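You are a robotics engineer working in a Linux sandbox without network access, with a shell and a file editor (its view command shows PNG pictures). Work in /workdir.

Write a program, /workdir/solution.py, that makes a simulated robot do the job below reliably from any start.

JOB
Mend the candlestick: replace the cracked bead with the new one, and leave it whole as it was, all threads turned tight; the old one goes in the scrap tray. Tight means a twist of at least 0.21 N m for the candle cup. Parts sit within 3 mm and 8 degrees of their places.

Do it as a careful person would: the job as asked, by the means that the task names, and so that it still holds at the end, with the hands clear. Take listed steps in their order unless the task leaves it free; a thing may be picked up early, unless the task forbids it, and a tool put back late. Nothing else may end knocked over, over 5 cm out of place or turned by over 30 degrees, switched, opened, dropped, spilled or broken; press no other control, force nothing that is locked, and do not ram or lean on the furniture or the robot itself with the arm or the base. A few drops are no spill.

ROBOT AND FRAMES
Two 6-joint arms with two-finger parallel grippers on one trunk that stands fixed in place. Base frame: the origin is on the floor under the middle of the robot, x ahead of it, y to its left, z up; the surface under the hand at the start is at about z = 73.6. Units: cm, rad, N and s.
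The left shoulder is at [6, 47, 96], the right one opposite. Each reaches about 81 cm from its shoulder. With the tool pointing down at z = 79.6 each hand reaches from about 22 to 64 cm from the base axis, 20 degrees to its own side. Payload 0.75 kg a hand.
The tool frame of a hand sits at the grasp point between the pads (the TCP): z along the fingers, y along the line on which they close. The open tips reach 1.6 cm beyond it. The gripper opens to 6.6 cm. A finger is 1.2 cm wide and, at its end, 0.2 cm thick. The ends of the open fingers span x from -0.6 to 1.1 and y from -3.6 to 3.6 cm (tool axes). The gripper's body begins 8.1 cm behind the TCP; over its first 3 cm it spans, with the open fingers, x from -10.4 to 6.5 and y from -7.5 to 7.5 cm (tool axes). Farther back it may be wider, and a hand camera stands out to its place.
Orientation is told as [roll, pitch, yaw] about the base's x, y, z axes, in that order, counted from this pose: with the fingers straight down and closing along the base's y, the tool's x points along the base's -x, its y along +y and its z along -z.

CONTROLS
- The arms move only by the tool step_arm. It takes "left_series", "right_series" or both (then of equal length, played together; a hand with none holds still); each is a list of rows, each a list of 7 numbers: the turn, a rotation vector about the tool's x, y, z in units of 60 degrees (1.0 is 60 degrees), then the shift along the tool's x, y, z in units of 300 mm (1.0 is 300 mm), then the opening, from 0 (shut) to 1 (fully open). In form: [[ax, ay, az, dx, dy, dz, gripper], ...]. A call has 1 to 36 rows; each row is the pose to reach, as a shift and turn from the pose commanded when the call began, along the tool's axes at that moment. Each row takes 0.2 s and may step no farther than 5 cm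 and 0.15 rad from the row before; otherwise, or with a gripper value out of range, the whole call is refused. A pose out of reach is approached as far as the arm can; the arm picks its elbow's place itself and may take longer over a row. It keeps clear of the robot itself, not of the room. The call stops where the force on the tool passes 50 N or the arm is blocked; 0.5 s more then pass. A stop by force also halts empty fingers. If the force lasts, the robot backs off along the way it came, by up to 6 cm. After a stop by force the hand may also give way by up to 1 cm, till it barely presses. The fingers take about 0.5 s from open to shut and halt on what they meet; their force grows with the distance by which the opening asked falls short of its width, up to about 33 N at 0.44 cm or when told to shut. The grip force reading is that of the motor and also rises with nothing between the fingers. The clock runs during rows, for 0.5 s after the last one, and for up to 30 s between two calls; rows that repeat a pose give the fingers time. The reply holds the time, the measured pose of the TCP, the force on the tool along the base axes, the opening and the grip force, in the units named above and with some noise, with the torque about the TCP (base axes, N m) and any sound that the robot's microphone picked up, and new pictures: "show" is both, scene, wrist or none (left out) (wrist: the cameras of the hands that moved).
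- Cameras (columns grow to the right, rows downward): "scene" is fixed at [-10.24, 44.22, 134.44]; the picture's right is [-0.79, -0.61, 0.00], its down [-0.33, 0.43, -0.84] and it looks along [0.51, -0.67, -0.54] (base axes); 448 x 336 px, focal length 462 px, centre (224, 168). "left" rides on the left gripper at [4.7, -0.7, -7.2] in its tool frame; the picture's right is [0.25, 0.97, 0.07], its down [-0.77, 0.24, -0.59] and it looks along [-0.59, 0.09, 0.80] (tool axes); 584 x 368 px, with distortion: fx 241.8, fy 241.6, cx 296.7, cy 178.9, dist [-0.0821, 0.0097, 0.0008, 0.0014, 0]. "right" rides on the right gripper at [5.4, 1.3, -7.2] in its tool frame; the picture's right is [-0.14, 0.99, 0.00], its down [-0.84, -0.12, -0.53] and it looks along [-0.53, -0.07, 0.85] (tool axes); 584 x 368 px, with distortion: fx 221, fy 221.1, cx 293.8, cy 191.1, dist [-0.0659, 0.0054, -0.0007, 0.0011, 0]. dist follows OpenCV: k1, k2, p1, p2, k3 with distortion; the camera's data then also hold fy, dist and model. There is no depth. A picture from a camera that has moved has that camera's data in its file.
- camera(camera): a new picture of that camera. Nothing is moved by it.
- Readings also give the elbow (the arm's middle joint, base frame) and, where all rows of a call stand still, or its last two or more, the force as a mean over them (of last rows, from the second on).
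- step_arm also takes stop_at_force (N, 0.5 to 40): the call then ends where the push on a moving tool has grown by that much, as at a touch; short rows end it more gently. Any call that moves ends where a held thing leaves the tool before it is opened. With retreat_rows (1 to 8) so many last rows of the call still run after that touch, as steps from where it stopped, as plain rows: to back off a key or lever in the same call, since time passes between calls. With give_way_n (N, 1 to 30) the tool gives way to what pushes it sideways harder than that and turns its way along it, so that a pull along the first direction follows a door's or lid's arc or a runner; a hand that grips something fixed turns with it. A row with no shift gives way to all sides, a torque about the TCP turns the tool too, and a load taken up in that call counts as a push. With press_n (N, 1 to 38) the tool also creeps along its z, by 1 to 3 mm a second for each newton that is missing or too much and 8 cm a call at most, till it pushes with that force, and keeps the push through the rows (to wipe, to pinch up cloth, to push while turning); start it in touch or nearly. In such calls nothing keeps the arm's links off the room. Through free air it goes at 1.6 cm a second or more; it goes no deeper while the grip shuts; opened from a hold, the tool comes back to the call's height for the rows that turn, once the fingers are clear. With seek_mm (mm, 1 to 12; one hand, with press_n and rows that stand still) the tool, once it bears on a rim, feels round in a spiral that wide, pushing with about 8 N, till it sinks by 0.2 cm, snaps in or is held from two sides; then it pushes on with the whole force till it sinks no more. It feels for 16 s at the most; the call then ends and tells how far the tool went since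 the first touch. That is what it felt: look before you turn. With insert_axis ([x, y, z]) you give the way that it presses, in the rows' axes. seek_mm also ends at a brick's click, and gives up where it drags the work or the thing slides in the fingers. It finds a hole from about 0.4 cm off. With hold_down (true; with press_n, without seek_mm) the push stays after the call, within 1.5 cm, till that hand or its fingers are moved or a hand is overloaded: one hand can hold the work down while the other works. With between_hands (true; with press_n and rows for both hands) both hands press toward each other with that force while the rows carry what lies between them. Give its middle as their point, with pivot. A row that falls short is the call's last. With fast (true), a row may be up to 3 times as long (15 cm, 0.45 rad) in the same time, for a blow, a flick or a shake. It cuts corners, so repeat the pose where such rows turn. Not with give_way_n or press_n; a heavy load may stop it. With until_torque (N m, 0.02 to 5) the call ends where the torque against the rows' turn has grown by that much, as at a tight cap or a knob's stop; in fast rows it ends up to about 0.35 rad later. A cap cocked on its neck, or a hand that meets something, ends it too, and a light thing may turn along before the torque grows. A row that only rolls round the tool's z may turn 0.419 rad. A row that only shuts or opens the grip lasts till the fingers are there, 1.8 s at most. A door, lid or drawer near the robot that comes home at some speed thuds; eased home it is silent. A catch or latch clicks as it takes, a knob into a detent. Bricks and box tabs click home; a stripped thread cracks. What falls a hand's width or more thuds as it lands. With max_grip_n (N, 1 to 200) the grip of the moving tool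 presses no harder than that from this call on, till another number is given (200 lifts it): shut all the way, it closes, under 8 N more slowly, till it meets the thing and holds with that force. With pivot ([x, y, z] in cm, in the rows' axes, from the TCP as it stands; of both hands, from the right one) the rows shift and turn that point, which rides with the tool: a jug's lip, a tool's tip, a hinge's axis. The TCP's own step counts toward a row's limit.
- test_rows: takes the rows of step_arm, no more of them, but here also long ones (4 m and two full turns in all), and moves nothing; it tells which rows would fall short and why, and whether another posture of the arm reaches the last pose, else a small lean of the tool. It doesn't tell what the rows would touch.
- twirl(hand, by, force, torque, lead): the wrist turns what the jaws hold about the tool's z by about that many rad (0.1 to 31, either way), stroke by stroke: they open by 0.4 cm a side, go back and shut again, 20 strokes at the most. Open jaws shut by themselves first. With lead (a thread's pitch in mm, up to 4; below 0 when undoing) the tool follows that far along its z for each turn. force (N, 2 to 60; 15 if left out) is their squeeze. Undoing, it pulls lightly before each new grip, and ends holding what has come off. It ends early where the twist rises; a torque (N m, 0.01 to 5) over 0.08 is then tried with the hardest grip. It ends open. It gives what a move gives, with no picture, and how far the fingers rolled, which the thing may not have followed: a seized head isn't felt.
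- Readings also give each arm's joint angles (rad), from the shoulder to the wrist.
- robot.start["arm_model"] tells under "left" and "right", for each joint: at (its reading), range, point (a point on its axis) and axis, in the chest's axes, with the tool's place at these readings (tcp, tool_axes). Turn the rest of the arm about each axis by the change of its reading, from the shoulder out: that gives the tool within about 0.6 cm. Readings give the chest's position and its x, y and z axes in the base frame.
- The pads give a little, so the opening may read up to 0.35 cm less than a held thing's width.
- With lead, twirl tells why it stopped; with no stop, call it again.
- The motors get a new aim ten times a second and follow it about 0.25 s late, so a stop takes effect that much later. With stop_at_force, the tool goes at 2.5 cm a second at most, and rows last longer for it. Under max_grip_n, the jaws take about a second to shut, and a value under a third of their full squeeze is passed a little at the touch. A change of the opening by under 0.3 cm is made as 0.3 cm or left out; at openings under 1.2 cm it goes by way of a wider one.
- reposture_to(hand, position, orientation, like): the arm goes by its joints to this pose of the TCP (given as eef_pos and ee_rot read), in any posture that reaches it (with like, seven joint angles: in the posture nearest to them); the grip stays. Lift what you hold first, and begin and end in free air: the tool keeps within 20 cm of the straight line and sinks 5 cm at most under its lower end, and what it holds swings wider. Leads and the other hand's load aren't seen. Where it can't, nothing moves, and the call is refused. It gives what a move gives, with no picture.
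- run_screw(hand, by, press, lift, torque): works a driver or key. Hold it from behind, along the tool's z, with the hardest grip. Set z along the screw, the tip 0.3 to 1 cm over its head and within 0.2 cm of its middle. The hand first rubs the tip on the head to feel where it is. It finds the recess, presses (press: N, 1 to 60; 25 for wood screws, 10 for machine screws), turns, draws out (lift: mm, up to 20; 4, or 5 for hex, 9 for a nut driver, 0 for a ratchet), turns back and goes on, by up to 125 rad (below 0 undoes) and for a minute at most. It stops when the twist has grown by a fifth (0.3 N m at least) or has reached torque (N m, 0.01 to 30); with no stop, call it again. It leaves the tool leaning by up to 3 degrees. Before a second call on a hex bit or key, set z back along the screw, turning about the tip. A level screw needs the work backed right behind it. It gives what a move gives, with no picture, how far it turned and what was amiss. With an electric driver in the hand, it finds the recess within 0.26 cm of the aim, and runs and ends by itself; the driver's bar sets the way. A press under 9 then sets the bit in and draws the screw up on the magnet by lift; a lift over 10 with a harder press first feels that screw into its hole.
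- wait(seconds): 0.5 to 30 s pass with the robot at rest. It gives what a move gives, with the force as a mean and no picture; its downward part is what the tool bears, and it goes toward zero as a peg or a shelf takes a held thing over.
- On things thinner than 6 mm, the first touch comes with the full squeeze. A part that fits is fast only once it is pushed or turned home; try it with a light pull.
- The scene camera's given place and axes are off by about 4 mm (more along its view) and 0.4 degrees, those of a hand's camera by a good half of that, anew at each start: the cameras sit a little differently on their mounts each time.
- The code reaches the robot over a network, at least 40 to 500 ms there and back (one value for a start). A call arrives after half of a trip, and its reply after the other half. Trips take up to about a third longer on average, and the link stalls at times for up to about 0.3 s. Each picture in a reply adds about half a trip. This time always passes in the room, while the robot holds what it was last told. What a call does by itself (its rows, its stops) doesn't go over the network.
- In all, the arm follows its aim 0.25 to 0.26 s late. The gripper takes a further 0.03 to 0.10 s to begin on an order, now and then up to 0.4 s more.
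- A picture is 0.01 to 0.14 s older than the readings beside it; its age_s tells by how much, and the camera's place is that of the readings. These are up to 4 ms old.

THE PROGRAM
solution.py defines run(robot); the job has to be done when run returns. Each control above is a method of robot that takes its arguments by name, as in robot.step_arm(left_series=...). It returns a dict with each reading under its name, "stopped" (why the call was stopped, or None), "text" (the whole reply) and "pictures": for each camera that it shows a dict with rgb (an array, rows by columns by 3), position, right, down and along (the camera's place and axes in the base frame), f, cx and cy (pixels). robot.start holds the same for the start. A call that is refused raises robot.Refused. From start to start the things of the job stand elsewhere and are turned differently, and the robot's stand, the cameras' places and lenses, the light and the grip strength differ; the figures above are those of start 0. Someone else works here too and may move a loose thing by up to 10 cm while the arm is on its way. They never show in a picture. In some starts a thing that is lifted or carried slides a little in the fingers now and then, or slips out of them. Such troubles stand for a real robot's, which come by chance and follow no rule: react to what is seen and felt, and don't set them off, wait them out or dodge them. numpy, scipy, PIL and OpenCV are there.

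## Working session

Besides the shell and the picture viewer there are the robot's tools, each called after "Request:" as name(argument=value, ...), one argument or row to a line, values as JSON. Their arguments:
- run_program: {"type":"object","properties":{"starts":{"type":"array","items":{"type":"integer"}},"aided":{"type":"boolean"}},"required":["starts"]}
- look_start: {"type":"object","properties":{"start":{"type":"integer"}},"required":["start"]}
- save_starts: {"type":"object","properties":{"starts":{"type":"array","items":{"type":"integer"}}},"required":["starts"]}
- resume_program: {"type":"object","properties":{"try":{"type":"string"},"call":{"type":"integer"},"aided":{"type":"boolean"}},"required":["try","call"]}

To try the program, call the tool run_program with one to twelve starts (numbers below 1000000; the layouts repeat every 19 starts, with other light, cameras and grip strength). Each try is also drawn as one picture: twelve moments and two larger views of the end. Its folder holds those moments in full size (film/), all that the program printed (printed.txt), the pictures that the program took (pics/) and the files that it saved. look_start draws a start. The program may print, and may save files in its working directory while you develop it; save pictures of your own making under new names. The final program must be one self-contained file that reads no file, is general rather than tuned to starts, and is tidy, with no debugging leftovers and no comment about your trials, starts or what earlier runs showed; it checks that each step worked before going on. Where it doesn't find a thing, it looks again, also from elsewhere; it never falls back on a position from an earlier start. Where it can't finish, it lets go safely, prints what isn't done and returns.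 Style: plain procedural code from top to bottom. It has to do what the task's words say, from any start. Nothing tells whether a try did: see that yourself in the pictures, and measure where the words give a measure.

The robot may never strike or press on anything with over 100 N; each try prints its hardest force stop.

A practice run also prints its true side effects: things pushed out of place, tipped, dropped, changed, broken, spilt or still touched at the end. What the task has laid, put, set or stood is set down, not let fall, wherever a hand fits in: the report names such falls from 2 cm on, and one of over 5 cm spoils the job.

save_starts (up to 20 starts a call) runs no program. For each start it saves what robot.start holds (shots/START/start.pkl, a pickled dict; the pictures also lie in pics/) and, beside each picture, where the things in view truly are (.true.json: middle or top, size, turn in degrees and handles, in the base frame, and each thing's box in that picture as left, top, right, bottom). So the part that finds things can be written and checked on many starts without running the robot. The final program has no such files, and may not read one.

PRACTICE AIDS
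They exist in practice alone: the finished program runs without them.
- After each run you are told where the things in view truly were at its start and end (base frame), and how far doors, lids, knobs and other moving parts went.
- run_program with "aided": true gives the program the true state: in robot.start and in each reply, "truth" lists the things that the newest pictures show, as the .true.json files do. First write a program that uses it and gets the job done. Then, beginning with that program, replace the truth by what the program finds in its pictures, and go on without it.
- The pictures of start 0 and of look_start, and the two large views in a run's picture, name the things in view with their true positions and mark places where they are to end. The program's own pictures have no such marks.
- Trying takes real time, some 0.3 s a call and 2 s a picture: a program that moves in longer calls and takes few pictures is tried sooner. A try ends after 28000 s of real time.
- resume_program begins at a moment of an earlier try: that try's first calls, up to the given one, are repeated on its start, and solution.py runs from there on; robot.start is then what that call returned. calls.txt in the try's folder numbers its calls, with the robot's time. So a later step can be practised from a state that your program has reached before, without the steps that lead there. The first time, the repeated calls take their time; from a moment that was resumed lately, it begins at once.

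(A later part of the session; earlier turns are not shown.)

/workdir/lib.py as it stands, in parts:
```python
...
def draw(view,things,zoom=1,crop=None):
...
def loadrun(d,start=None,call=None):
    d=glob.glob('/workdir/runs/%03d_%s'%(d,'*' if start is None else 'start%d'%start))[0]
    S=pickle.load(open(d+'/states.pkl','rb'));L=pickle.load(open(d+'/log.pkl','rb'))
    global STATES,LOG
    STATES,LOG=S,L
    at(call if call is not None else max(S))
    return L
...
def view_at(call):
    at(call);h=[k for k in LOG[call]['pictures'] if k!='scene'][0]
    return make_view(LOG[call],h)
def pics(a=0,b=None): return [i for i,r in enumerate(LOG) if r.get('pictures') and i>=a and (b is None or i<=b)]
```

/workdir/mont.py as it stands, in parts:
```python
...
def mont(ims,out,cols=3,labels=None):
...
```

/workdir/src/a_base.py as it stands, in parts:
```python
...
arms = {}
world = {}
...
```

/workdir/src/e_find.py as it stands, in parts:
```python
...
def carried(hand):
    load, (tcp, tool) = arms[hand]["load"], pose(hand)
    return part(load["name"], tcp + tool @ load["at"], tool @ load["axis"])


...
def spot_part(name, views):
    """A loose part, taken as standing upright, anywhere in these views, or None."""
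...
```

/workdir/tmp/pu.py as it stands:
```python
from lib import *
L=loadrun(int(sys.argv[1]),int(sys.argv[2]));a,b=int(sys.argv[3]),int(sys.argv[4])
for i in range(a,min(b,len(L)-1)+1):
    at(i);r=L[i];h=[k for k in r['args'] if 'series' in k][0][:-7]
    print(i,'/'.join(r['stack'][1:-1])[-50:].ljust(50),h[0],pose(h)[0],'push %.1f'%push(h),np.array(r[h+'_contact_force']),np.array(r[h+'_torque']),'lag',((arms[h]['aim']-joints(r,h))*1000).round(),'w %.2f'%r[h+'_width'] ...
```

```bash
cd /workdir && echo $PYTHONPATH; python3 tmp/pu.py 22 117 40 160
```

```text
40 d_stick/views_of/look_at/travel/cross_to/move/send r [ 31.14 -20.63  98.55] push -0.1 [ 4.6  3.5 -0.1] [ 0.1  -0.1  -0.03] lag [  1. -25.   7.   3.   6.  -3.] w 6.60
41 on_top/find_stick/views_of/look_at/look/hold_still r [ 31.14 -20.63  98.55] push 0.4 [2.7 3.3 0.3] [ 0.08 -0.1   0.  ] lag [  1. -25.   7.   3.   6.  -3.] w 6.60
42 reach_for_rod/travel/cross_to/move/send            r [ 38.43 -12.75  95.48] push -1.5 [-4.1 -4.8 -1.7] [ 0.1  -0.08 -0.02] lag [ -2.   5. -10.   3.   4.  -4.] w 6.60
43 reach_for_rod/look/hold_still                      r [ 38.43 -12.75  95.48] push -1.5 [-4.4 -3.9 -1.7] [ 0.1  -0.07 -0.03] lag [ -2.   5. -10.   3.   4.  -4.] w 6.60
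44 reach_for_rod/move/send                            r [ 38.81 -12.42  92.73] push 2.0 [0.8 0.7 2.2] [-0.07  0.1  -0.05] lag [-5.  9.  8.  3. -4. -4.] w 6.60
45 reach_for_rod/look/hold_still                      r [ 38.81 -12.42  92.73] push 1.2 [-0.2  0.7  1.4] [-0.07  0.08 -0.01] lag [-5.  9.  8.  3. -4. -4.] w 6.60
46 reach_for_rod/move/send                            r [ 38.99 -12.55  89.14] push 1.0 [0.2 0.2 1.2] [-0.09  0.08 -0.04] lag [-1.  7. 10.  5. -7. -2.] w 6.60
47 reach_for_rod/look/hold_still                      r [ 38.99 -12.55  89.14] push 2.6 [-0.1  1.2  2.8] [-0.1   0.09 -0.04] lag [-1.  7. 10.  5. -7. -2.] w 6.60
48 reach_for_rod/settle/move/send                     r [ 39.   -12.54  88.64] push 1.4 [-0.1  0.3  1.7] [-0.12  0.1   0.  ] lag [ 3.  7. 11.  6. -8. -2.] w 6.60
49 reach_for_rod/settle/move/send                     r [ 38.8  -12.48  88.41] push 0.6 [1.4 0.7 0.6] [-0.08  0.09  0.02] lag [-0.  4. 10.  8. -7. -4.] w 6.60
50 unscrew/grip_cup/wind/move/send                    r [ 38.8  -12.48  88.41] push 2.5 [1.  1.2 2.6] [-0.12  0.11  0.  ] lag [-0.  4. 10.  5. -7. -4.] w 6.60
51 unscrew/grip_cup/wind/set_grip/hold_still          r [ 38.77 -12.51  88.35] push 1.5 [0.9 0.7 1.6] [-0.12  0.09  0.02] lag [-0.  4.  8.  5. -6. -4.] w 5.80
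52 unscrew/grip_cup/wind/roll                         r [ 38.75 -12.49  88.32] push 1.2 [-0.5 -1.4  1.2] [ 0.05 -0.07  0.01] lag [-0.  4.  7.  3. -4. 13.] w 5.80
53 unscrew/grip_cup/wind/look/hold_still              r [ 38.75 -12.49  88.32] push 1.0 [ 0.  -0.7  1. ] [ 0.01 -0.03  0.01] lag [-0.  4.  7.  3. -4. -1.] w 5.80
54 unscrew/grip_cup/wind/settle/move/send             r [ 38.6  -12.65  87.88] push 1.8 [0.5 1.4 1.9] [-0.1  0.1  0. ] lag [-4.  4. 10.  4. -6. -1.] w 5.80
55 unscrew/grip_cup/pinch/set_grip/hold_still         r [ 38.6  -12.65  87.88] push 2.5 [0.9 0.7 3. ] [-0.32  0.14 -0.01] lag [-4.  4. 10.  4. -6. -1.] w 2.68
56 unscrew/grip_cup/send                              r [ 38.59 -12.67  87.82] push 10.2 [-0.1 -0.4 10.6] [-0.15  0.07  0.06] lag [-4. 12.  8.  4. -4. -1.] w 2.68
57 unscrew/turn_cup/roll                              r [ 38.63 -12.61  87.88] push 5.9 [-0.8  1.2  5.8] [ 0.13  0.11 -0.04] lag [-4. 12. 10.  4. -4. -8.] w 2.68
58 unscrew/grip_cup/wind/move/send                    r [ 38.65 -12.72  87.82] push 12.1 [ 3.   2.8 11.8] [-0.11  0.15 -0.02] lag [-1.  6.  8.  4. -4. -2.] w 2.68
59 unscrew/grip_cup/wind/set_grip/hold_still          r [ 38.68 -12.75  87.82] push 1.2 [0.8 2.1 1.1] [-0.07  0.11 -0.03] lag [-1.  6.  8.  6. -4. -2.] w 5.76
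60 unscrew/grip_cup/wind/roll                         r [ 38.55 -12.81  87.77] push 1.2 [-1.9 -0.5  1.5] [0.   0.01 0.02] lag [-1.  6.  6.  3. -6.  8.] w 5.76
61 unscrew/grip_cup/wind/look/hold_still              r [ 38.54 -12.82  87.67] push 0.9 [-1.7 -1.5  1.2] [ 0.03 -0.03  0.01] lag [-1.  4.  6.  3. -6.  3.] w 5.76
62 unscrew/grip_cup/pinch/set_grip/hold_still         r [ 38.58 -12.77  87.73] push 0.3 [-1.  -1.5  1. ] [0.03 0.31 0.  ] lag [-1.  4.  8.  3. -6. -2.] w 2.68
63 unscrew/grip_cup/send                              r [ 38.57 -12.79  87.67] push 5.8 [-2.  -4.   6.5] [0.19 0.17 0.  ] lag [-1. 12.  6.  3. -4. -2.] w 2.68
64 unscrew/turn_cup/roll                              r [ 38.53 -12.67  87.73] push 14.0 [-2.6 -3.4 14.3] [ 0.23 -0.04 -0.01] lag [ -3.  12.   8.   3.  -4. -18.] w 2.68
65 unscrew/grip_cup/wind/move/send                    r [ 38.53 -12.67  87.73] push 11.8 [ 0.5  1.2 11.7] [0.02 0.1  0.06] lag [-3.  6.  8.  3. -4.  1.] w 2.68
66 unscrew/grip_cup/wind/set_grip/hold_still          r [ 38.55 -12.68  87.73] push 1.4 [1.4 2.  1.2] [-0.05  0.1  -0.04] lag [-3.  6.  8.  4. -4.  1.] w 5.76
67 unscrew/grip_cup/wind/roll                         r [ 38.57 -12.79  87.59] push 0.6 [-0.3  0.3  0.6] [ 0.    0.   -0.01] lag [-1.  6.  3.  3.  1.  6.] w 5.76
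68 unscrew/grip_cup/wind/look/hold_still              r [ 38.57 -12.79  87.59] push 0.4 [-0.3 -1.1  0.6] [0.04 0.04 0.02] lag [-1.  6.  3.  3.  1.  3.] w 5.76
69 unscrew/grip_cup/wind/settle/move/send             r [ 38.51 -12.85  87.67] push -0.7 [-3.7 -3.1 -0.2] [ 0.15 -0.1   0.03] lag [-1.  6. -5.  3.  3.  3.] w 5.76
70 unscrew/grip_cup/wind/settle/move/send             r [ 38.55 -12.81  87.74] push -1.4 [-4.6 -4.  -0.7] [ 0.12 -0.09 -0.04] lag [-1.  5. -4.  3.  1.  3.] w 5.76
71 unscrew/grip_cup/wind/settle/move/send             r [ 38.6  -12.76  87.78] push -0.4 [-3.  -2.1 -0.1] [ 0.14 -0.06  0.03] lag [-1.  3. -2.  3. -1.  3.] w 5.76
72 unscrew/grip_cup/pinch/set_grip/hold_still         r [ 38.6  -12.76  87.78] push -0.0 [ 0.7 -0.5  0.4] [-0.02  0.3  -0.01] lag [-1.  3. -2.  3. -1.  3.] w 2.68
73 unscrew/grip_cup/send                              r [ 38.6  -12.76  87.78] push 1.6 [-2.5 -3.4  2.5] [ 0.06  0.21 -0.01] lag [-1. 11. -2.  3. -1.  3.] w 2.68
74 unscrew/grip_cup/send                              r [ 38.64 -12.72  87.84] push 5.9 [-3.6 -4.5  6.9] [0.16 0.17 0.03] lag [-1. 19.  0.  3. -1.  3.] w 2.68
75 unscrew/turn_cup/roll                              r [ 38.63 -12.65  87.88] push 13.0 [-4.6 -3.3 13.6] [ 0.07 -0.2   0.  ] lag [ -3.  17.   5.   6.  -6. -17.] w 2.68
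76 unscrew/grip_cup/wind/move/send                    r [ 38.59 -12.7   87.82] push 8.4 [ 0.2 -0.2  8.7] [-0.05  0.14  0.05] lag [-3.  6.  3.  5. -6.  0.] w 2.68
77 unscrew/grip_cup/wind/set_grip/hold_still          r [ 38.61 -12.67  87.82] push 0.8 [1.7 2.2 0.7] [-0.08  0.15 -0.05] lag [-3.  6.  3.  5. -4.  0.] w 5.80
78 unscrew/grip_cup/wind/roll                         r [ 38.63 -12.62  87.73] push 1.2 [0.1 0.6 1.3] [-0.09  0.05  0.05] lag [-3.  4.  3.  3. -1. 12.] w 5.80
79 unscrew/grip_cup/wind/look/hold_still              r [ 38.65 -12.59  87.73] push 0.3 [-1.  -1.3  0.4] [ 0.09 -0.05  0.  ] lag [-3.  4.  3.  3.  1.  5.] w 5.80
80 unscrew/grip_cup/pinch/set_grip/hold_still         r [ 38.65 -12.59  87.73] push 0.7 [-1.9 -1.5  1. ] [0.1  0.02 0.05] lag [-3.  4.  3.  3.  1.  2.] w 2.64
81 unscrew/grip_cup/send                              r [ 38.65 -12.59  87.73] push 3.9 [-1.9 -2.4  4.1] [ 0.16 -0.07 -0.01] lag [-3. 12.  3.  3.  1.  2.] w 2.64
82 unscrew/turn_cup/roll                              r [ 38.73 -12.68  87.78] push 7.7 [-2.6 -0.6  7.9] [ 0.   -0.13 -0.03] lag [ -1.  12.   5.   5.  -3. -19.] w 2.64
83 unscrew/grip_cup/wind/move/send                    r [ 38.73 -12.68  87.78] push 6.2 [1.4 0.9 6.1] [-0.04  0.07  0.02] lag [-1.  6.  5.  5. -3. -3.] w 2.64
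84 unscrew/grip_cup/wind/set_grip/hold_still          r [ 38.78 -12.68  87.78] push 0.9 [1.3 2.6 0.8] [-0.1   0.13 -0.02] lag [-1.  6.  5.  7. -1. -3.] w 5.76
85 unscrew/grip_cup/wind/roll                         r [ 38.7  -12.65  87.78] push 1.5 [-0.4 -1.3  1.5] [ 0.05 -0.06 -0.01] lag [-1.  6.  5.  2. -3.  2.] w 5.76
86 unscrew/grip_cup/wind/look/hold_still              r [ 38.71 -12.67  87.78] push 0.3 [-0.3 -0.2  0.2] [ 0.08 -0.02  0.01] lag [-1.  6.  5.  3. -3. -1.] w 5.76
87 unscrew/grip_cup/wind/settle/move/send             r [ 38.62 -12.87  87.68] push -0.2 [ 4.5  4.7 -1. ] [-0.15  0.07 -0.03] lag [ -2. -35.   7.   2.  -6.   1.] w 5.76
88 unscrew/grip_cup/wind/settle/move/send             r [ 38.62 -12.82  87.77] push -2.2 [ 1.7  0.4 -2.6] [ 0.04 -0.09  0.02] lag [  2. -33.  -8.   0.   7.   5.] w 5.76
89 unscrew/grip_cup/pinch/set_grip/hold_still         r [ 38.61 -12.77  87.82] push 0.0 [ 2.6  1.  -0.3] [0.   0.09 0.03] lag [  0. -33.  -6.   3.   5.   2.] w 2.68
90 unscrew/grip_cup/send                              r [ 38.61 -12.77  87.82] push -0.8 [-0.1 -0.9 -1. ] [ 0.09 -0.13  0.01] lag [  0. -25.  -6.   3.   5.   2.] w 2.68
91 unscrew/grip_cup/send                              r [ 38.61 -12.77  87.82] push -1.2 [ 0.7 -1.  -1.5] [ 0.04 -0.16  0.01] lag [  0. -17.  -6.   3.   5.   2.] w 2.68
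92 unscrew/grip_cup/send                              r [ 38.58 -12.8   87.82] push -1.4 [-2.  -1.5 -1.3] [ 0.17 -0.05  0.01] lag [ 0. -9. -6.  3.  3.  2.] w 2.68
93 unscrew/grip_cup/send                              r [ 38.58 -12.8   87.82] push 0.1 [-1.2 -2.6  0. ] [ 0.23 -0.12  0.01] lag [ 0. -1. -6.  3.  3.  2.] w 2.68
94 unscrew/grip_cup/send                              r [ 38.58 -12.8   87.82] push -0.8 [ 0.1 -1.  -0.5] [-0.04  0.06 -0.05] lag [ 0.  7. -6.  3.  3.  2.] w 2.68
95 unscrew/grip_cup/send                              r [ 38.61 -12.83  87.82] push 2.0 [-1.1 -0.7  2.2] [ 0.01  0.03 -0.03] lag [ 0. 15. -6.  5.  3.  2.] w 2.68
96 unscrew/grip_cup/send                              r [ 38.61 -12.82  87.78] push 6.6 [-3.8 -5.3  7.5] [ 0.08 -0.08  0.01] lag [ 0. 21. -4.  5.  1.  2.] w 2.68
97 unscrew/turn_cup/roll                              r [ 38.58 -12.65  87.89] push 16.5 [-4.4 -4.  17.1] [ 0.21 -0.03 -0.06] lag [ -2.  18.   5.   3.  -7. -16.] w 2.68
98 unscrew/grip_cup/wind/move/send                    r [ 38.58 -12.65  87.89] push 9.1 [-3.6 -3.6  9.4] [ 0.28 -0.12  0.03] lag [-2.  6.  5.  3. -6.  1.] w 2.68
99 unscrew/grip_cup/wind/set_grip/hold_still          r [ 38.66 -12.7   87.89] push 1.2 [1.9 2.1 0.9] [-0.07  0.08  0.03] lag [ 0.  6.  5.  3. -5.  1.] w 5.76
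100 unscrew/grip_cup/wind/roll                         r [ 38.57 -12.68  87.74] push 0.1 [-1.7 -3.2  0.8] [-0.02  0.02  0.  ] lag [-2.  4.  3.  3. -3. 11.] w 5.76
101 unscrew/grip_cup/wind/look/hold_still              r [ 38.63 -12.75  87.65] push -1.0 [-2.1 -3.1 -0.5] [ 0.03 -0.07 -0.03] lag [ 0.  2.  3.  3. -3.  3.] w 5.76
102 unscrew/grip_cup/wind/settle/move/send             r [ 38.66 -12.69  87.86] push 0.2 [ 3.7  4.3 -0.6] [-0.1   0.04  0.02] lag [  0. -35.   9.   2.  -3.   3.] w 5.76
103 unscrew/grip_cup/pinch/set_grip/hold_still         r [ 38.66 -12.69  87.86] push 0.5 [ 2.9  3.1 -0.4] [-0.08 -0.22 -0.01] lag [  0. -35.   9.   2.  -3.   3.] w 2.68
104 unscrew/grip_cup/send                              r [ 38.66 -12.69  87.87] push 0.1 [ 2.4  2.6 -0.6] [ 0.08  0.   -0.02] lag [  0. -24.   4.   2.   4.   3.] w 2.68
105 unscrew/grip_cup/send                              r [ 38.66 -12.69  87.87] push 0.2 [ 0.8  1.5 -0.1] [0.06 0.03 0.04] lag [  0. -16.   4.   2.   4.   3.] w 2.68
106 unscrew/grip_cup/send                              r [ 38.66 -12.69  87.87] push 0.7 [0.4 0.9 0.3] [ 0.16 -0.03 -0.01] lag [ 0. -8.  4.  2.  4.  3.] w 2.68
107 unscrew/grip_cup/send                              r [ 38.68 -12.7   87.87] push 1.7 [ 0.2 -0.6  1.5] [ 0.15 -0.03  0.01] lag [ 0.  0.  4.  3.  4. -1.] w 2.68
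108 unscrew/grip_cup/send                              r [ 38.65 -12.73  87.87] push 2.5 [-2.6 -1.9  2.7] [ 0.17 -0.09 -0.01] lag [ 0.  8.  4.  3.  2. -1.] w 2.68
109 unscrew/grip_cup/send                              r [ 38.68 -12.7   87.87] push 6.2 [ 0.5 -0.4  6.6] [-0.11  0.2   0.01] lag [ 0. 16.  4.  3.  4. -1.] w 2.68
110 unscrew/turn_cup/roll                              r [ 38.67 -12.69  87.87] push 14.0 [ 1.4 -0.2 13.6] [ 0.25  0.09 -0.03] lag [  0.  16.   4.   3.   4. -17.] w 2.68
111 unscrew/grip_cup/wind/move/send                    r [ 38.67 -12.66  87.92] push 1.0 [-2.3 -2.1  0.8] [ 0.37 -0.08  0.04] lag [0. 6. 6. 2. 2. 3.] w 2.68
112 unscrew/grip_cup/wind/set_grip/hold_still          r [ 38.67 -12.66  87.92] push 1.1 [0.9 1.4 0.9] [-0.02  0.06  0.  ] lag [0. 6. 6. 2. 2. 3.] w 5.76
113 unscrew/grip_cup/wind/roll                         r [ 38.59 -12.76  87.81] push 0.9 [-0.2 -1.1  1. ] [ 0.   -0.07 -0.03] lag [0. 6. 2. 2. 2. 6.] w 5.76
114 unscrew/grip_cup/wind/look/hold_still              r [ 38.59 -12.76  87.81] push 1.6 [-0.3 -0.5  1.6] [ 0.03 -0.04  0.04] lag [0. 6. 2. 2. 2. 1.] w 5.76
115 unscrew/grip_cup/pinch/set_grip/hold_still         r [ 38.61 -12.78  87.81] push 0.0 [0.1 0.4 0.2] [0.01 0.16 0.01] lag [0. 6. 2. 3. 2. 1.] w 2.64
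116 unscrew/grip_cup/send                              r [ 38.61 -12.78  87.81] push 6.0 [-0.7 -2.3  6.5] [0.12 0.19 0.01] lag [ 0. 14.  2.  3.  2.  1.] w 2.64
117 unscrew/turn_cup/roll                              r [ 38.62 -12.71  87.87] push 9.9 [-1.4 -1.4 10.1] [0.14 0.08 0.  ] lag [ -2.  13.   6.   7.  -1. -20.] w 2.64
118 unscrew/wind/move/send                             r [ 38.58 -12.76  87.82] push 9.7 [-0.9 -0.9  9.9] [0.1  0.06 0.01] lag [-2.  6.  4.  5. -1.  0.] w 2.64
119 unscrew/wind/set_grip/hold_still                   r [ 38.62 -12.77  87.82] push 1.5 [2.  2.5 1.2] [-0.07  0.1   0.02] lag [-2.  6.  4.  7. -0.  0.] w 5.84
120 unscrew/wind/roll                                  r [ 38.6  -12.74  87.82] push 0.6 [-0.1 -0.5  0.5] [ 0.05 -0.06 -0.03] lag [-2.  6.  4.  5. -1.  5.] w 5.84
121 unscrew/wind/look/hold_still                       r [ 38.6  -12.74  87.82] push 1.2 [-0.5 -0.5  1.2] [ 0.03 -0.06 -0.01] lag [-2.  6.  4.  5. -1. -0.] w 5.84
122 lift_off/look/hold_still                           r [ 38.6  -12.74  87.82] push 0.3 [0.3 0.5 0.1] [ 0.04 -0.02  0.04] lag [-2.  6.  4.  5. -1. -0.] w 5.84
123 lift_off/take_hold/pinch/set_grip/hold_still       r [ 38.6  -12.74  87.82] push 1.4 [0.  0.7 1.5] [-0.03  0.09 -0.02] lag [-2.  6.  4.  5. -1. -5.] w 2.68
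124 lift_off/take_hold/look/hold_still                 r [ 38.6  -12.74  87.82] push 0.6 [0.9 1.3 0.5] [-0.02  0.07  0.  ] lag [-2.  6.  4.  5. -1. -5.] w 2.68
125 lift_off/move/send                                 r [ 38.61 -12.95  89.26] push -3.7 [ 0.  -0.2 -3.9] [ 0.07 -0.1  -0.01] lag [  0. -33. -11.   3.   7.  -2.] w 2.68
126 lift_off/look/hold_still                           r [ 38.66 -12.91  89.31] push -3.8 [ 0.1  0.1 -4.1] [ 0.1  -0.1   0.01] lag [  0. -33.  -9.   3.   7.  -2.] w 2.68
127 lift_off/move/send                                 r [ 38.65 -12.86  90.75] push -3.7 [ 0.   0.4 -4.1] [ 0.09 -0.14 -0.02] lag [  4. -34. -10.   1.   7.  -2.] w 2.68
128 lift_off/look/hold_still                           r [ 38.58 -12.79  90.75] push -3.4 [ 0.7  1.1 -3.9] [ 0.13 -0.14  0.  ] lag [  2. -34. -10.   1.   7.  -2.] w 2.68
129 put_aside/set_down/travel/cross_to/move/send       r [ 38.56 -12.82  93.79] push -3.7 [ 1.2 -0.1 -4. ] [ 0.08 -0.09 -0.04] lag [  2. -33. -10.   1.   7.  -2.] w 2.68
130 put_aside/set_down/travel/cross_to/move/send       r [ 42.32 -25.44  93.8 ] push -0.9 [ 4.6  3.6 -0.9] [-0.08  0.11 -0.01] lag [  4. -28.  -3.  -2.   2.   3.] w 2.68
131 put_aside/set_down/travel/cross_to/move/send       r [ 42.38 -25.25  86.76] push 0.7 [1.1 0.  0.8] [-0.06  0.11  0.03] lag [ 4.  9.  3. -0. -1.  6.] w 2.68
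132 put_aside/set_down/look/hold_still                 r [ 42.38 -25.25  86.76] push 1.4 [0.  0.  1.7] [-0.08  0.1   0.01] lag [ 4.  9.  3. -0. -1.  6.] w 2.68
133 put_aside/set_down/move/send                       r [ 42.34 -25.08  78.81] push 0.2 [-0.1 -0.1  0.6] [-0.07  0.11  0.01] lag [-1. 11.  3.  3. -1. -6.] w 2.68
134 put_aside/set_down/look/hold_still                 r [ 42.29 -25.11  78.77] push 0.5 [0.  0.6 0.7] [-0.08  0.13 -0.03] lag [-1. 11.  1.  3. -0. -6.] w 2.68
135 put_aside/set_down/lower/move/send                 r [ 42.55 -24.95  78.27] push 18.3 [-9.4 -5.3 23.6] [-0.2   0.31  0.01] lag [ -4.  42.   1.   3. -19.  -6.] w 2.64
136 rise/move/send                                     r [ 42.63 -24.95  91.86] push -3.5 [ 1.   0.5 -3.9] [ 0.06 -0.11  0.01] lag [  2. -36.  -4.  -0.   3.  -1.] w 2.64
137 rise/move/send                                     r [ 42.58 -24.98  92.3 ] push -3.3 [ 0.8  0.  -3.7] [ 0.09 -0.11  0.01] lag [  2. -33.  -6.  -0.   2.  -1.] w 2.64
138 put_aside/set_down/travel/cross_to/move/send       r [ 42.6  -24.97  93.82] push -3.4 [ 0.5  0.2 -3.7] [ 0.1  -0.08 -0.02] lag [  2. -30. -10.  -0.   9.  -1.] w 2.64
139 put_aside/set_down/travel/cross_to/move/send       r [ 36.82 -25.57  94.08] push -2.1 [ 4.2  2.4 -1.9] [-0.08  0.13 -0.01] lag [  3. -26.   6.  -0.  -2.   8.] w 2.64
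140 put_aside/set_down/travel/cross_to/move/send       r [ 36.75 -25.56  86.78] push 1.1 [1.3 0.5 1.1] [-0.04  0.12 -0.03] lag [ 2.  9.  9.  2. -8. -0.] w 2.64
141 put_aside/set_down/look/hold_still                 r [ 36.69 -25.61  86.73] push 0.7 [0.8 0.4 0.9] [-0.09  0.12 -0.03] lag [ 2.  9.  7.  2. -8. -0.] w 2.64
142 put_aside/set_down/move/send                       r [ 36.71 -25.55  78.75] push 1.0 [1.3 1.1 0.7] [-0.08  0.15 -0.04] lag [-3. 11.  7.  5. -7. -7.] w 2.64
143 put_aside/set_down/look/hold_still                 r [ 36.71 -25.55  78.75] push 1.2 [0.9 0.4 1.1] [-0.06  0.12 -0.01] lag [-3. 11.  7.  5. -7. -7.] w 2.64
144 put_aside/set_down/lower/move/send                 r [ 37.05 -25.33  78.19] push 26.8 [-7.1 -4.3 31.5] [-0.23  0.22 -0.06] lag [ -4.  47.   7.   7. -19. -13.] w 2.64
145 rise/move/send                                     r [ 37.02 -25.38  91.96] push -3.3 [ 0.9  0.3 -3.7] [ 0.04 -0.11  0.  ] lag [  3. -26. -10.  -2.   6.   1.] w 2.64
146 rise/move/send                                     r [ 37.04 -25.38  92.29] push -3.9 [ 0.6 -0.2 -4.3] [ 0.07 -0.1  -0.02] lag [  3. -29.  -9.  -2.   5.   0.] w 2.64
147 put_aside/set_down/travel/cross_to/move/send       r [ 37.   -25.4   93.96] push -2.8 [ 0.   0.  -3.2] [ 0.07 -0.15 -0.01] lag [  2. -24. -10.  -0.   5.   2.] w 2.64
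148 put_aside/set_down/travel/cross_to/move/send       r [ 47.19 -22.93  93.64] push -1.2 [-5.7 -4.1 -1.2] [ 0.01 -0.17 -0.03] lag [ 2.  5. -6. -0.  2. -6.] w 2.64
149 put_aside/set_down/travel/cross_to/move/send       r [ 47.12 -22.87  86.63] push 1.6 [0.3 0.  1.8] [-0.05  0.12  0.01] lag [  3.   5.  11.  -0. -13.  -4.] w 2.64
150 put_aside/set_down/look/hold_still                 r [ 47.12 -22.87  86.63] push 1.1 [1.2 0.1 1.2] [-0.06  0.12  0.01] lag [  3.   5.  11.  -0. -13.  -4.] w 2.64
151 put_aside/set_down/move/send                       r [ 47.17 -22.73  78.82] push 14.6 [-1.4 -1.1 15.8] [-0.17  0.24  0.01] lag [  2.   8.  14.  -0. -15.  -2.] w 2.64
152 put_aside/set_down/look/hold_still                 r [ 47.2  -22.71  78.82] push 13.6 [-0.5 -1.6 14.6] [-0.14  0.21  0.04] lag [  2.   8.  14.  -0. -13.  -2.] w 2.64
153 rise/move/send                                     r [ 47.15 -22.74  91.91] push -2.5 [ 0.1  0.2 -2.8] [ 0.05 -0.13  0.  ] lag [  2. -33. -12.  -0.   8.   1.] w 2.64
154 put_aside/set_down/travel/cross_to/move/send       r [ 47.1  -22.76  93.6 ] push -3.2 [-0.3 -0.1 -3.4] [ 0.04 -0.11  0.01] lag [  2. -33. -12.  -0.   7.   1.] w 2.64
155 put_aside/set_down/travel/cross_to/move/send       r [30.67 -2.46 93.75] push -1.8 [-3.5 -5.8 -1.8] [ 0.13 -0.06 -0.02] lag [ -1.   2.  -5.   7.  -2. -12.] w 2.64
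156 put_aside/set_down/travel/cross_to/move/send       r [30.75 -2.54 86.46] push 1.6 [0.7 1.8 1.6] [-0.16  0.05 -0.04] lag [-1.  4.  2.  8. -3. -2.] w 2.64
157 put_aside/set_down/look/hold_still                 r [30.75 -2.54 86.46] push 1.8 [1.2 1.3 1.8] [-0.14  0.06  0.01] lag [-1.  4.  2.  8. -3. -2.] w 2.64
158 put_aside/set_down/move/send                       r [30.83 -2.44 78.99] push 3.7 [ 0.  -1.4  4.5] [-0.13  0.13  0.  ] lag [ -1.  10.   7.  10. -12.  -6.] w 2.64
159 put_aside/set_down/look/hold_still                 r [30.83 -2.44 78.99] push 5.1 [-0.5 -1.   5.8] [-0.13  0.12 -0.03] lag [ -1.  10.   7.  10. -12.  -7.] w 2.64
160 put_aside/set_down/lower/move/send                 r [31.08 -2.01 79.  ] push 18.3 [-4.9 -6.8 21.7] [-0.26  0.22 -0.02] lag [ -1.  43.  11.  11. -23. -11.] w 2.64
```

```bash
cd /workdir && cat mont.py; cat > tmp/v.py <<'E'
from lib import *
L=loadrun(22,117)
ims=[]
for c in (121,124,126,128,132,134):
    v=view_at(c);ld=arms['right']['load'];print(c,ld and ld['at'],v['tcp'],world['bench'],world['scale'],world['stick']['at'])
    v['free'][:]=1
    ims.append(draw(v,[carried('right') if ld else None,world['stick']]))
print(arms['right']['offset'],arms['right']['shift'],arms['right']['eye'],arms['left']['eye'])
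cv2.imwrite('tmp/a.png',np.vstack([np.hstack(ims[i:i+2]) for i in (0,2,4)]))
E
python3 tmp/v.py
```

```text
import sys,cv2,numpy as np
def mont(ims,out,cols=3,labels=None):
    h=max(i.shape[0] for i in ims); w=max(i.shape[1] for i in ims)
    rows=(len(ims)+cols-1)//cols
    M=np.zeros((rows*h,cols*w,3),np.uint8)
    for k,i in enumerate(ims):
        i=np.ascontiguousarray(i)
        if labels: cv2.putText(i,str(labels[k]),(4,16),0,0.5,(0,255,255),1)
        M[k//cols*h:k//cols*h+i.shape[0],k%cols*w:k%cols*w+i.shape[1]]=i
    cv2.imwrite(out,M)
if __name__=='__main__':
    fs=sys.argv[2:]
    mont([cv2.imread(f) for f in fs],'/workdir/tmp/m.png',int(sys.argv[1]),[f.split('/')[-1][:-4] for f in fs])
121 None [ 38.6  -12.74  87.82] 74.3155901700958 0.9268616393634972 [ 38.7  -12.74  74.21]
124 [-0.07 -0.   -0.51] [ 38.6  -12.74  87.82] 74.3155901700958 0.9268616393634972 [ 38.7  -12.74  74.22]
126 [-0.07 -0.   -0.51] [ 38.66 -12.91  89.31] 74.3155901700958 0.9268616393634972 [ 38.7  -12.74  74.22]
128 [-0.07 -0.   -0.51] [ 38.58 -12.79  90.75] 74.3155901700958 0.9268616393634972 [ 38.7  -12.74  74.22]
132 [-0.07 -0.   -0.51] [ 42.38 -25.25  86.76] 74.3155901700958 0.9268616393634972 [ 38.7  -12.74  74.22]
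134 [-0.07 -0.   -0.51] [ 42.29 -25.11  78.77] 74.3155901700958 0.9268616393634972 [ 38.7  -12.74  74.22]
[-0.01  0.    0.    0.03 -0.02 -0.05] [ 0.03 -0.04 -0.01] [ 4.41  1.48 -6.92] [ 5.1  -1.01 -7.11]
```

View /workdir/tmp/a.png

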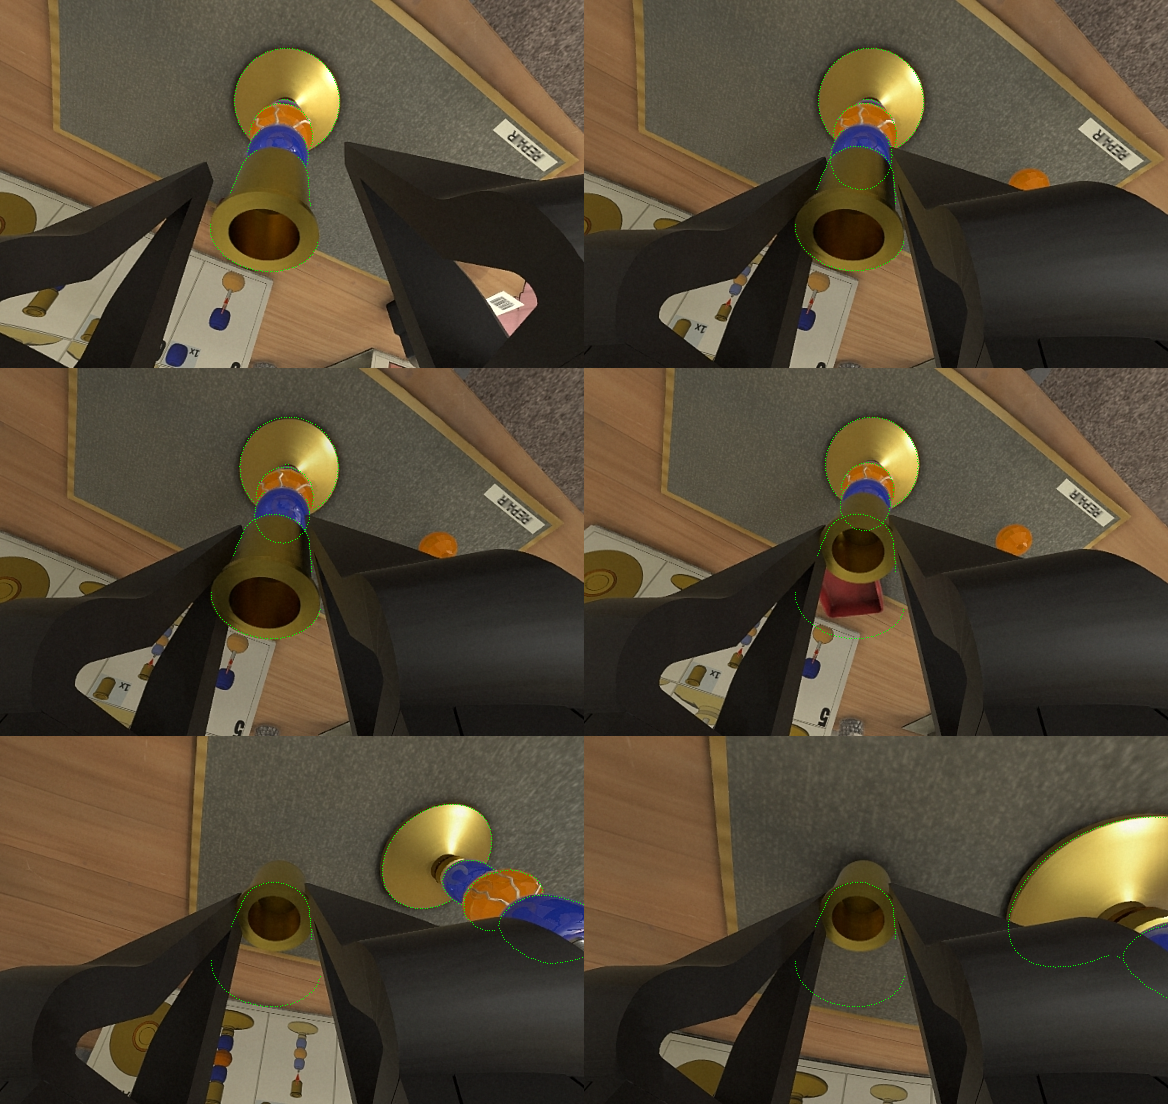

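```bash
cd /workdir && cat > tmp/v.py <<'E'
from lib import *
L=loadrun(22,117)
ims=[];th=STATES[39][1]['loose']['new bead']
for c in pics(30,38):
    v=view_at(c);print(c,v['tcp'],arms[v['hand']]['hues'],arms[v['hand']]['vivid'])
    ims.append(draw(v,[th,world['stick']]))
    ims.append(cv2.cvtColor((v['orange']*v['free']*255).astype(np.uint8),cv2.COLOR_GRAY2BGR))
    f=spot_part('new bead',[v]);print(f and (f['at'],f['match']))
mont(ims,'tmp/a.png',2)
E
python3 tmp/v.py; grep -h "find_part" runs/02[02]_*/notes.txt runs/018_*/notes.txt | grep -o "m0\.[0-9]*" | sort | uniq -c | tr '\n' ' '
```

```text
      1 m0.45       1 m0.48       1 m0.50       1 m0.52       1 m0.59       1 m0.70       2 m0.71       1 m0.73       1 m0.74       4 m0.75       1 m0.76       2 m0.78       2 m0.79       4 m0.80       6 m0.81       7 m0.82       4 m0.83       9 m0.84      14 m0.85      12 m0.86       5 m0.87      14 m0.88      13 m0.89      21 m0.90      11 m0.91      17 m0.92      27 m0.93      23 m0.94      35 m0.95      10 m0.96 Traceback (most recent call last):
  File "/workdir/tmp/v.py", line 3, in <module>
    ims=[];th=STATES[39][1]['loose']['new bead']
              ^^^^^^
NameError: name 'STATES' is not defined. Did you mean: 'SHAPES'?
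```

View /workdir/tmp/a.png

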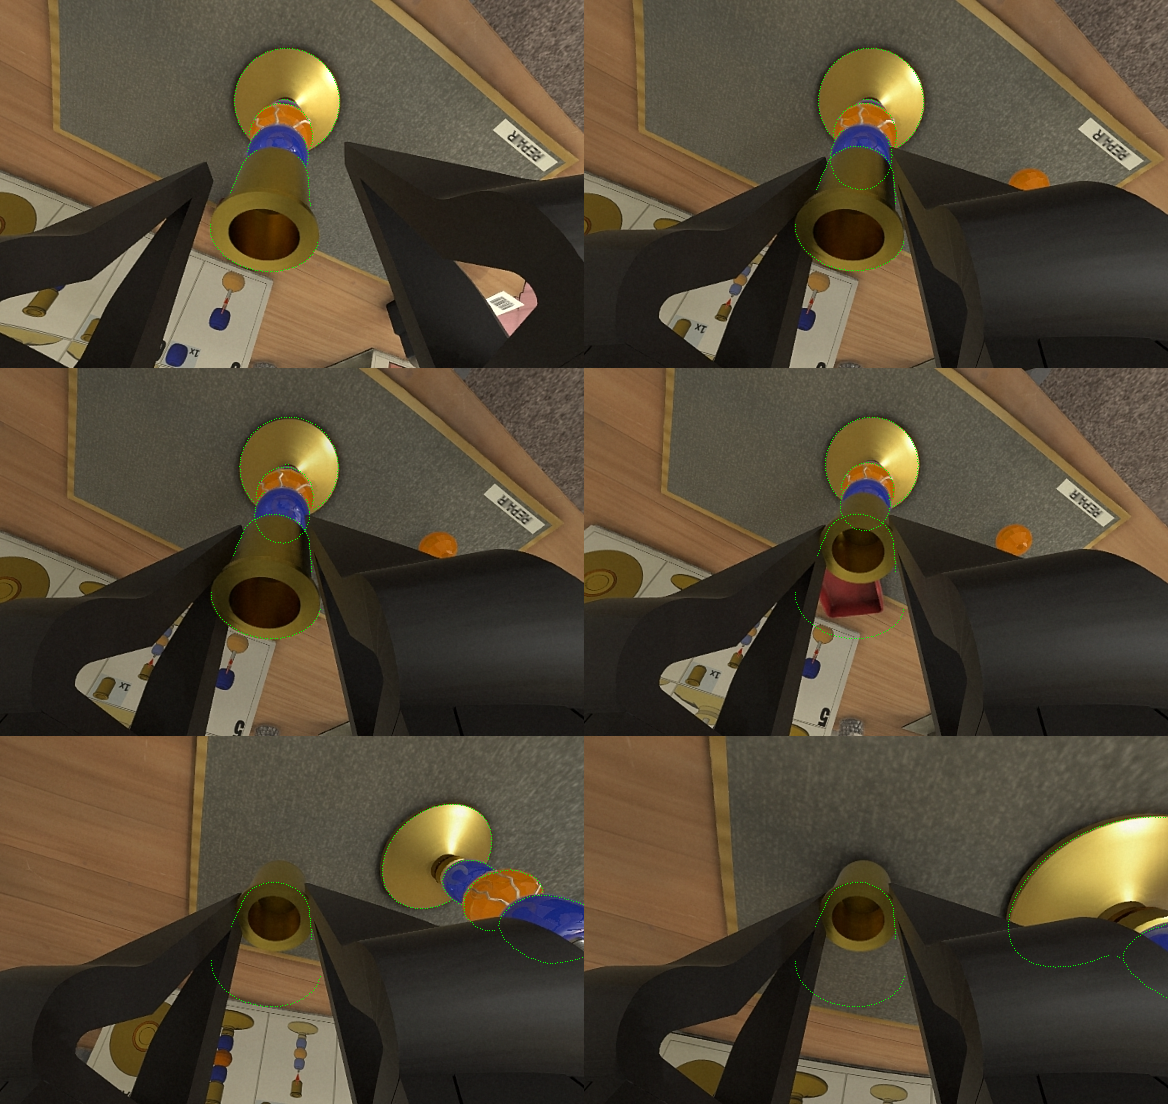

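```bash
cd /workdir && sed -i "s/th=STATES\[39\]\[1\]\['loose'\]/at(39);th=world['loose']/" tmp/v.py && python3 tmp/v.py; grep "find_part" runs/02[02]_*/notes.txt runs/018_*/notes.txt | grep "m0\.[4-7]" | cut -c1-150
```

```text
31 [ 35.97 -15.54  98.34] [np.float32(32.13433), np.float32(43.76545)] 0.6823476
(array([63.12, -3.85, 75.7 ]), np.float64(0.43333333333333335))
34 [ 57.7  -16.26  87.37] [np.float32(32.13433), np.float32(43.76545)] 0.6823476
(array([63.46, -4.31, 75.82]), np.float64(0.3111111111111111))
38 [49.68 -5.79 87.33] [np.float32(32.13433), np.float32(43.76545)] 0.6823476
(array([62.82, -3.74, 75.77]), np.float64(0.38461538461538464))
runs/020_start39/notes.txt:563 find_part (cup) -> <[28.54 17.54 76.43] [-0.85 -0.52  0.04] m0.70>
runs/020_start46/notes.txt:545 find_part (cup) -> <[ 50.19 -11.99  76.38]  m0.79>
runs/022_start114/notes.txt:263 find_part (cracked bead) -> <[ 32.82 -20.36  76.22]  m0.50>
runs/022_start114/notes.txt:319 find_part (new bead) -> <[21.63 14.78 75.96] [-0.53  0.23  0.81] m0.71>
runs/022_start114/notes.txt:358 find_part (new bead) -> <[21.89 12.88 75.96] [-0.65  0.    0.76] m0.59>
runs/022_start114/notes.txt:396 find_part (new bead) -> <[22.03 13.26 76.08] [ 0.9   0.42 -0.08] m0.48>
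runs/022_start114/notes.txt:421 find_part (new bead) -> <[21.89 13.24 75.96] [-0.62 -0.02  0.79] m0.75>
runs/022_start114/notes.txt:468 find_part (new bead) -> <[21.86 12.47 75.92] [-0.64 -0.03  0.77] m0.71>
runs/022_start114/notes.txt:507 find_part (new bead) -> <[21.98 12.24 76.03]  m0.52>
runs/022_start117/notes.txt:38 find_part (new bead) -> <[63.32 -3.78 74.98] [ 0.77 -0.1   0.62] m0.45>
runs/022_start119/notes.txt:39 find_part (new bead) -> <[33.2   3.43 75.63]  m0.76>
runs/022_start131/notes.txt:42 find_part (new bead) -> <[42.55  5.06 76.83]  m0.75>
runs/022_start131/notes.txt:196 find_part (blue bead) -> <[32.22 -4.37 76.71]  m0.78>
runs/022_start131/notes.txt:355 find_part (cup) -> <[ 35.64 -16.95  77.24]  m0.73>
runs/018_start22/notes.txt:248 find_part (cracked bead) -> <[51.69 -6.77 76.07]  m0.79>
runs/018_start31/notes.txt:163 find_part (cup) -> <[ 27.85 -17.01  76.27]  m0.75>
runs/018_start31/notes.txt:320 find_part (blue bead) -> <[28.05  0.34 75.71]  m0.78>
runs/018_start31/notes.txt:369 find_part (cup) -> <[ 28.1  -15.71  76.31]  m0.75>
runs/018_start34/notes.txt:255 find_part (cracked bead) -> <[ 45.89 -16.83  75.75]  m0.74>
```

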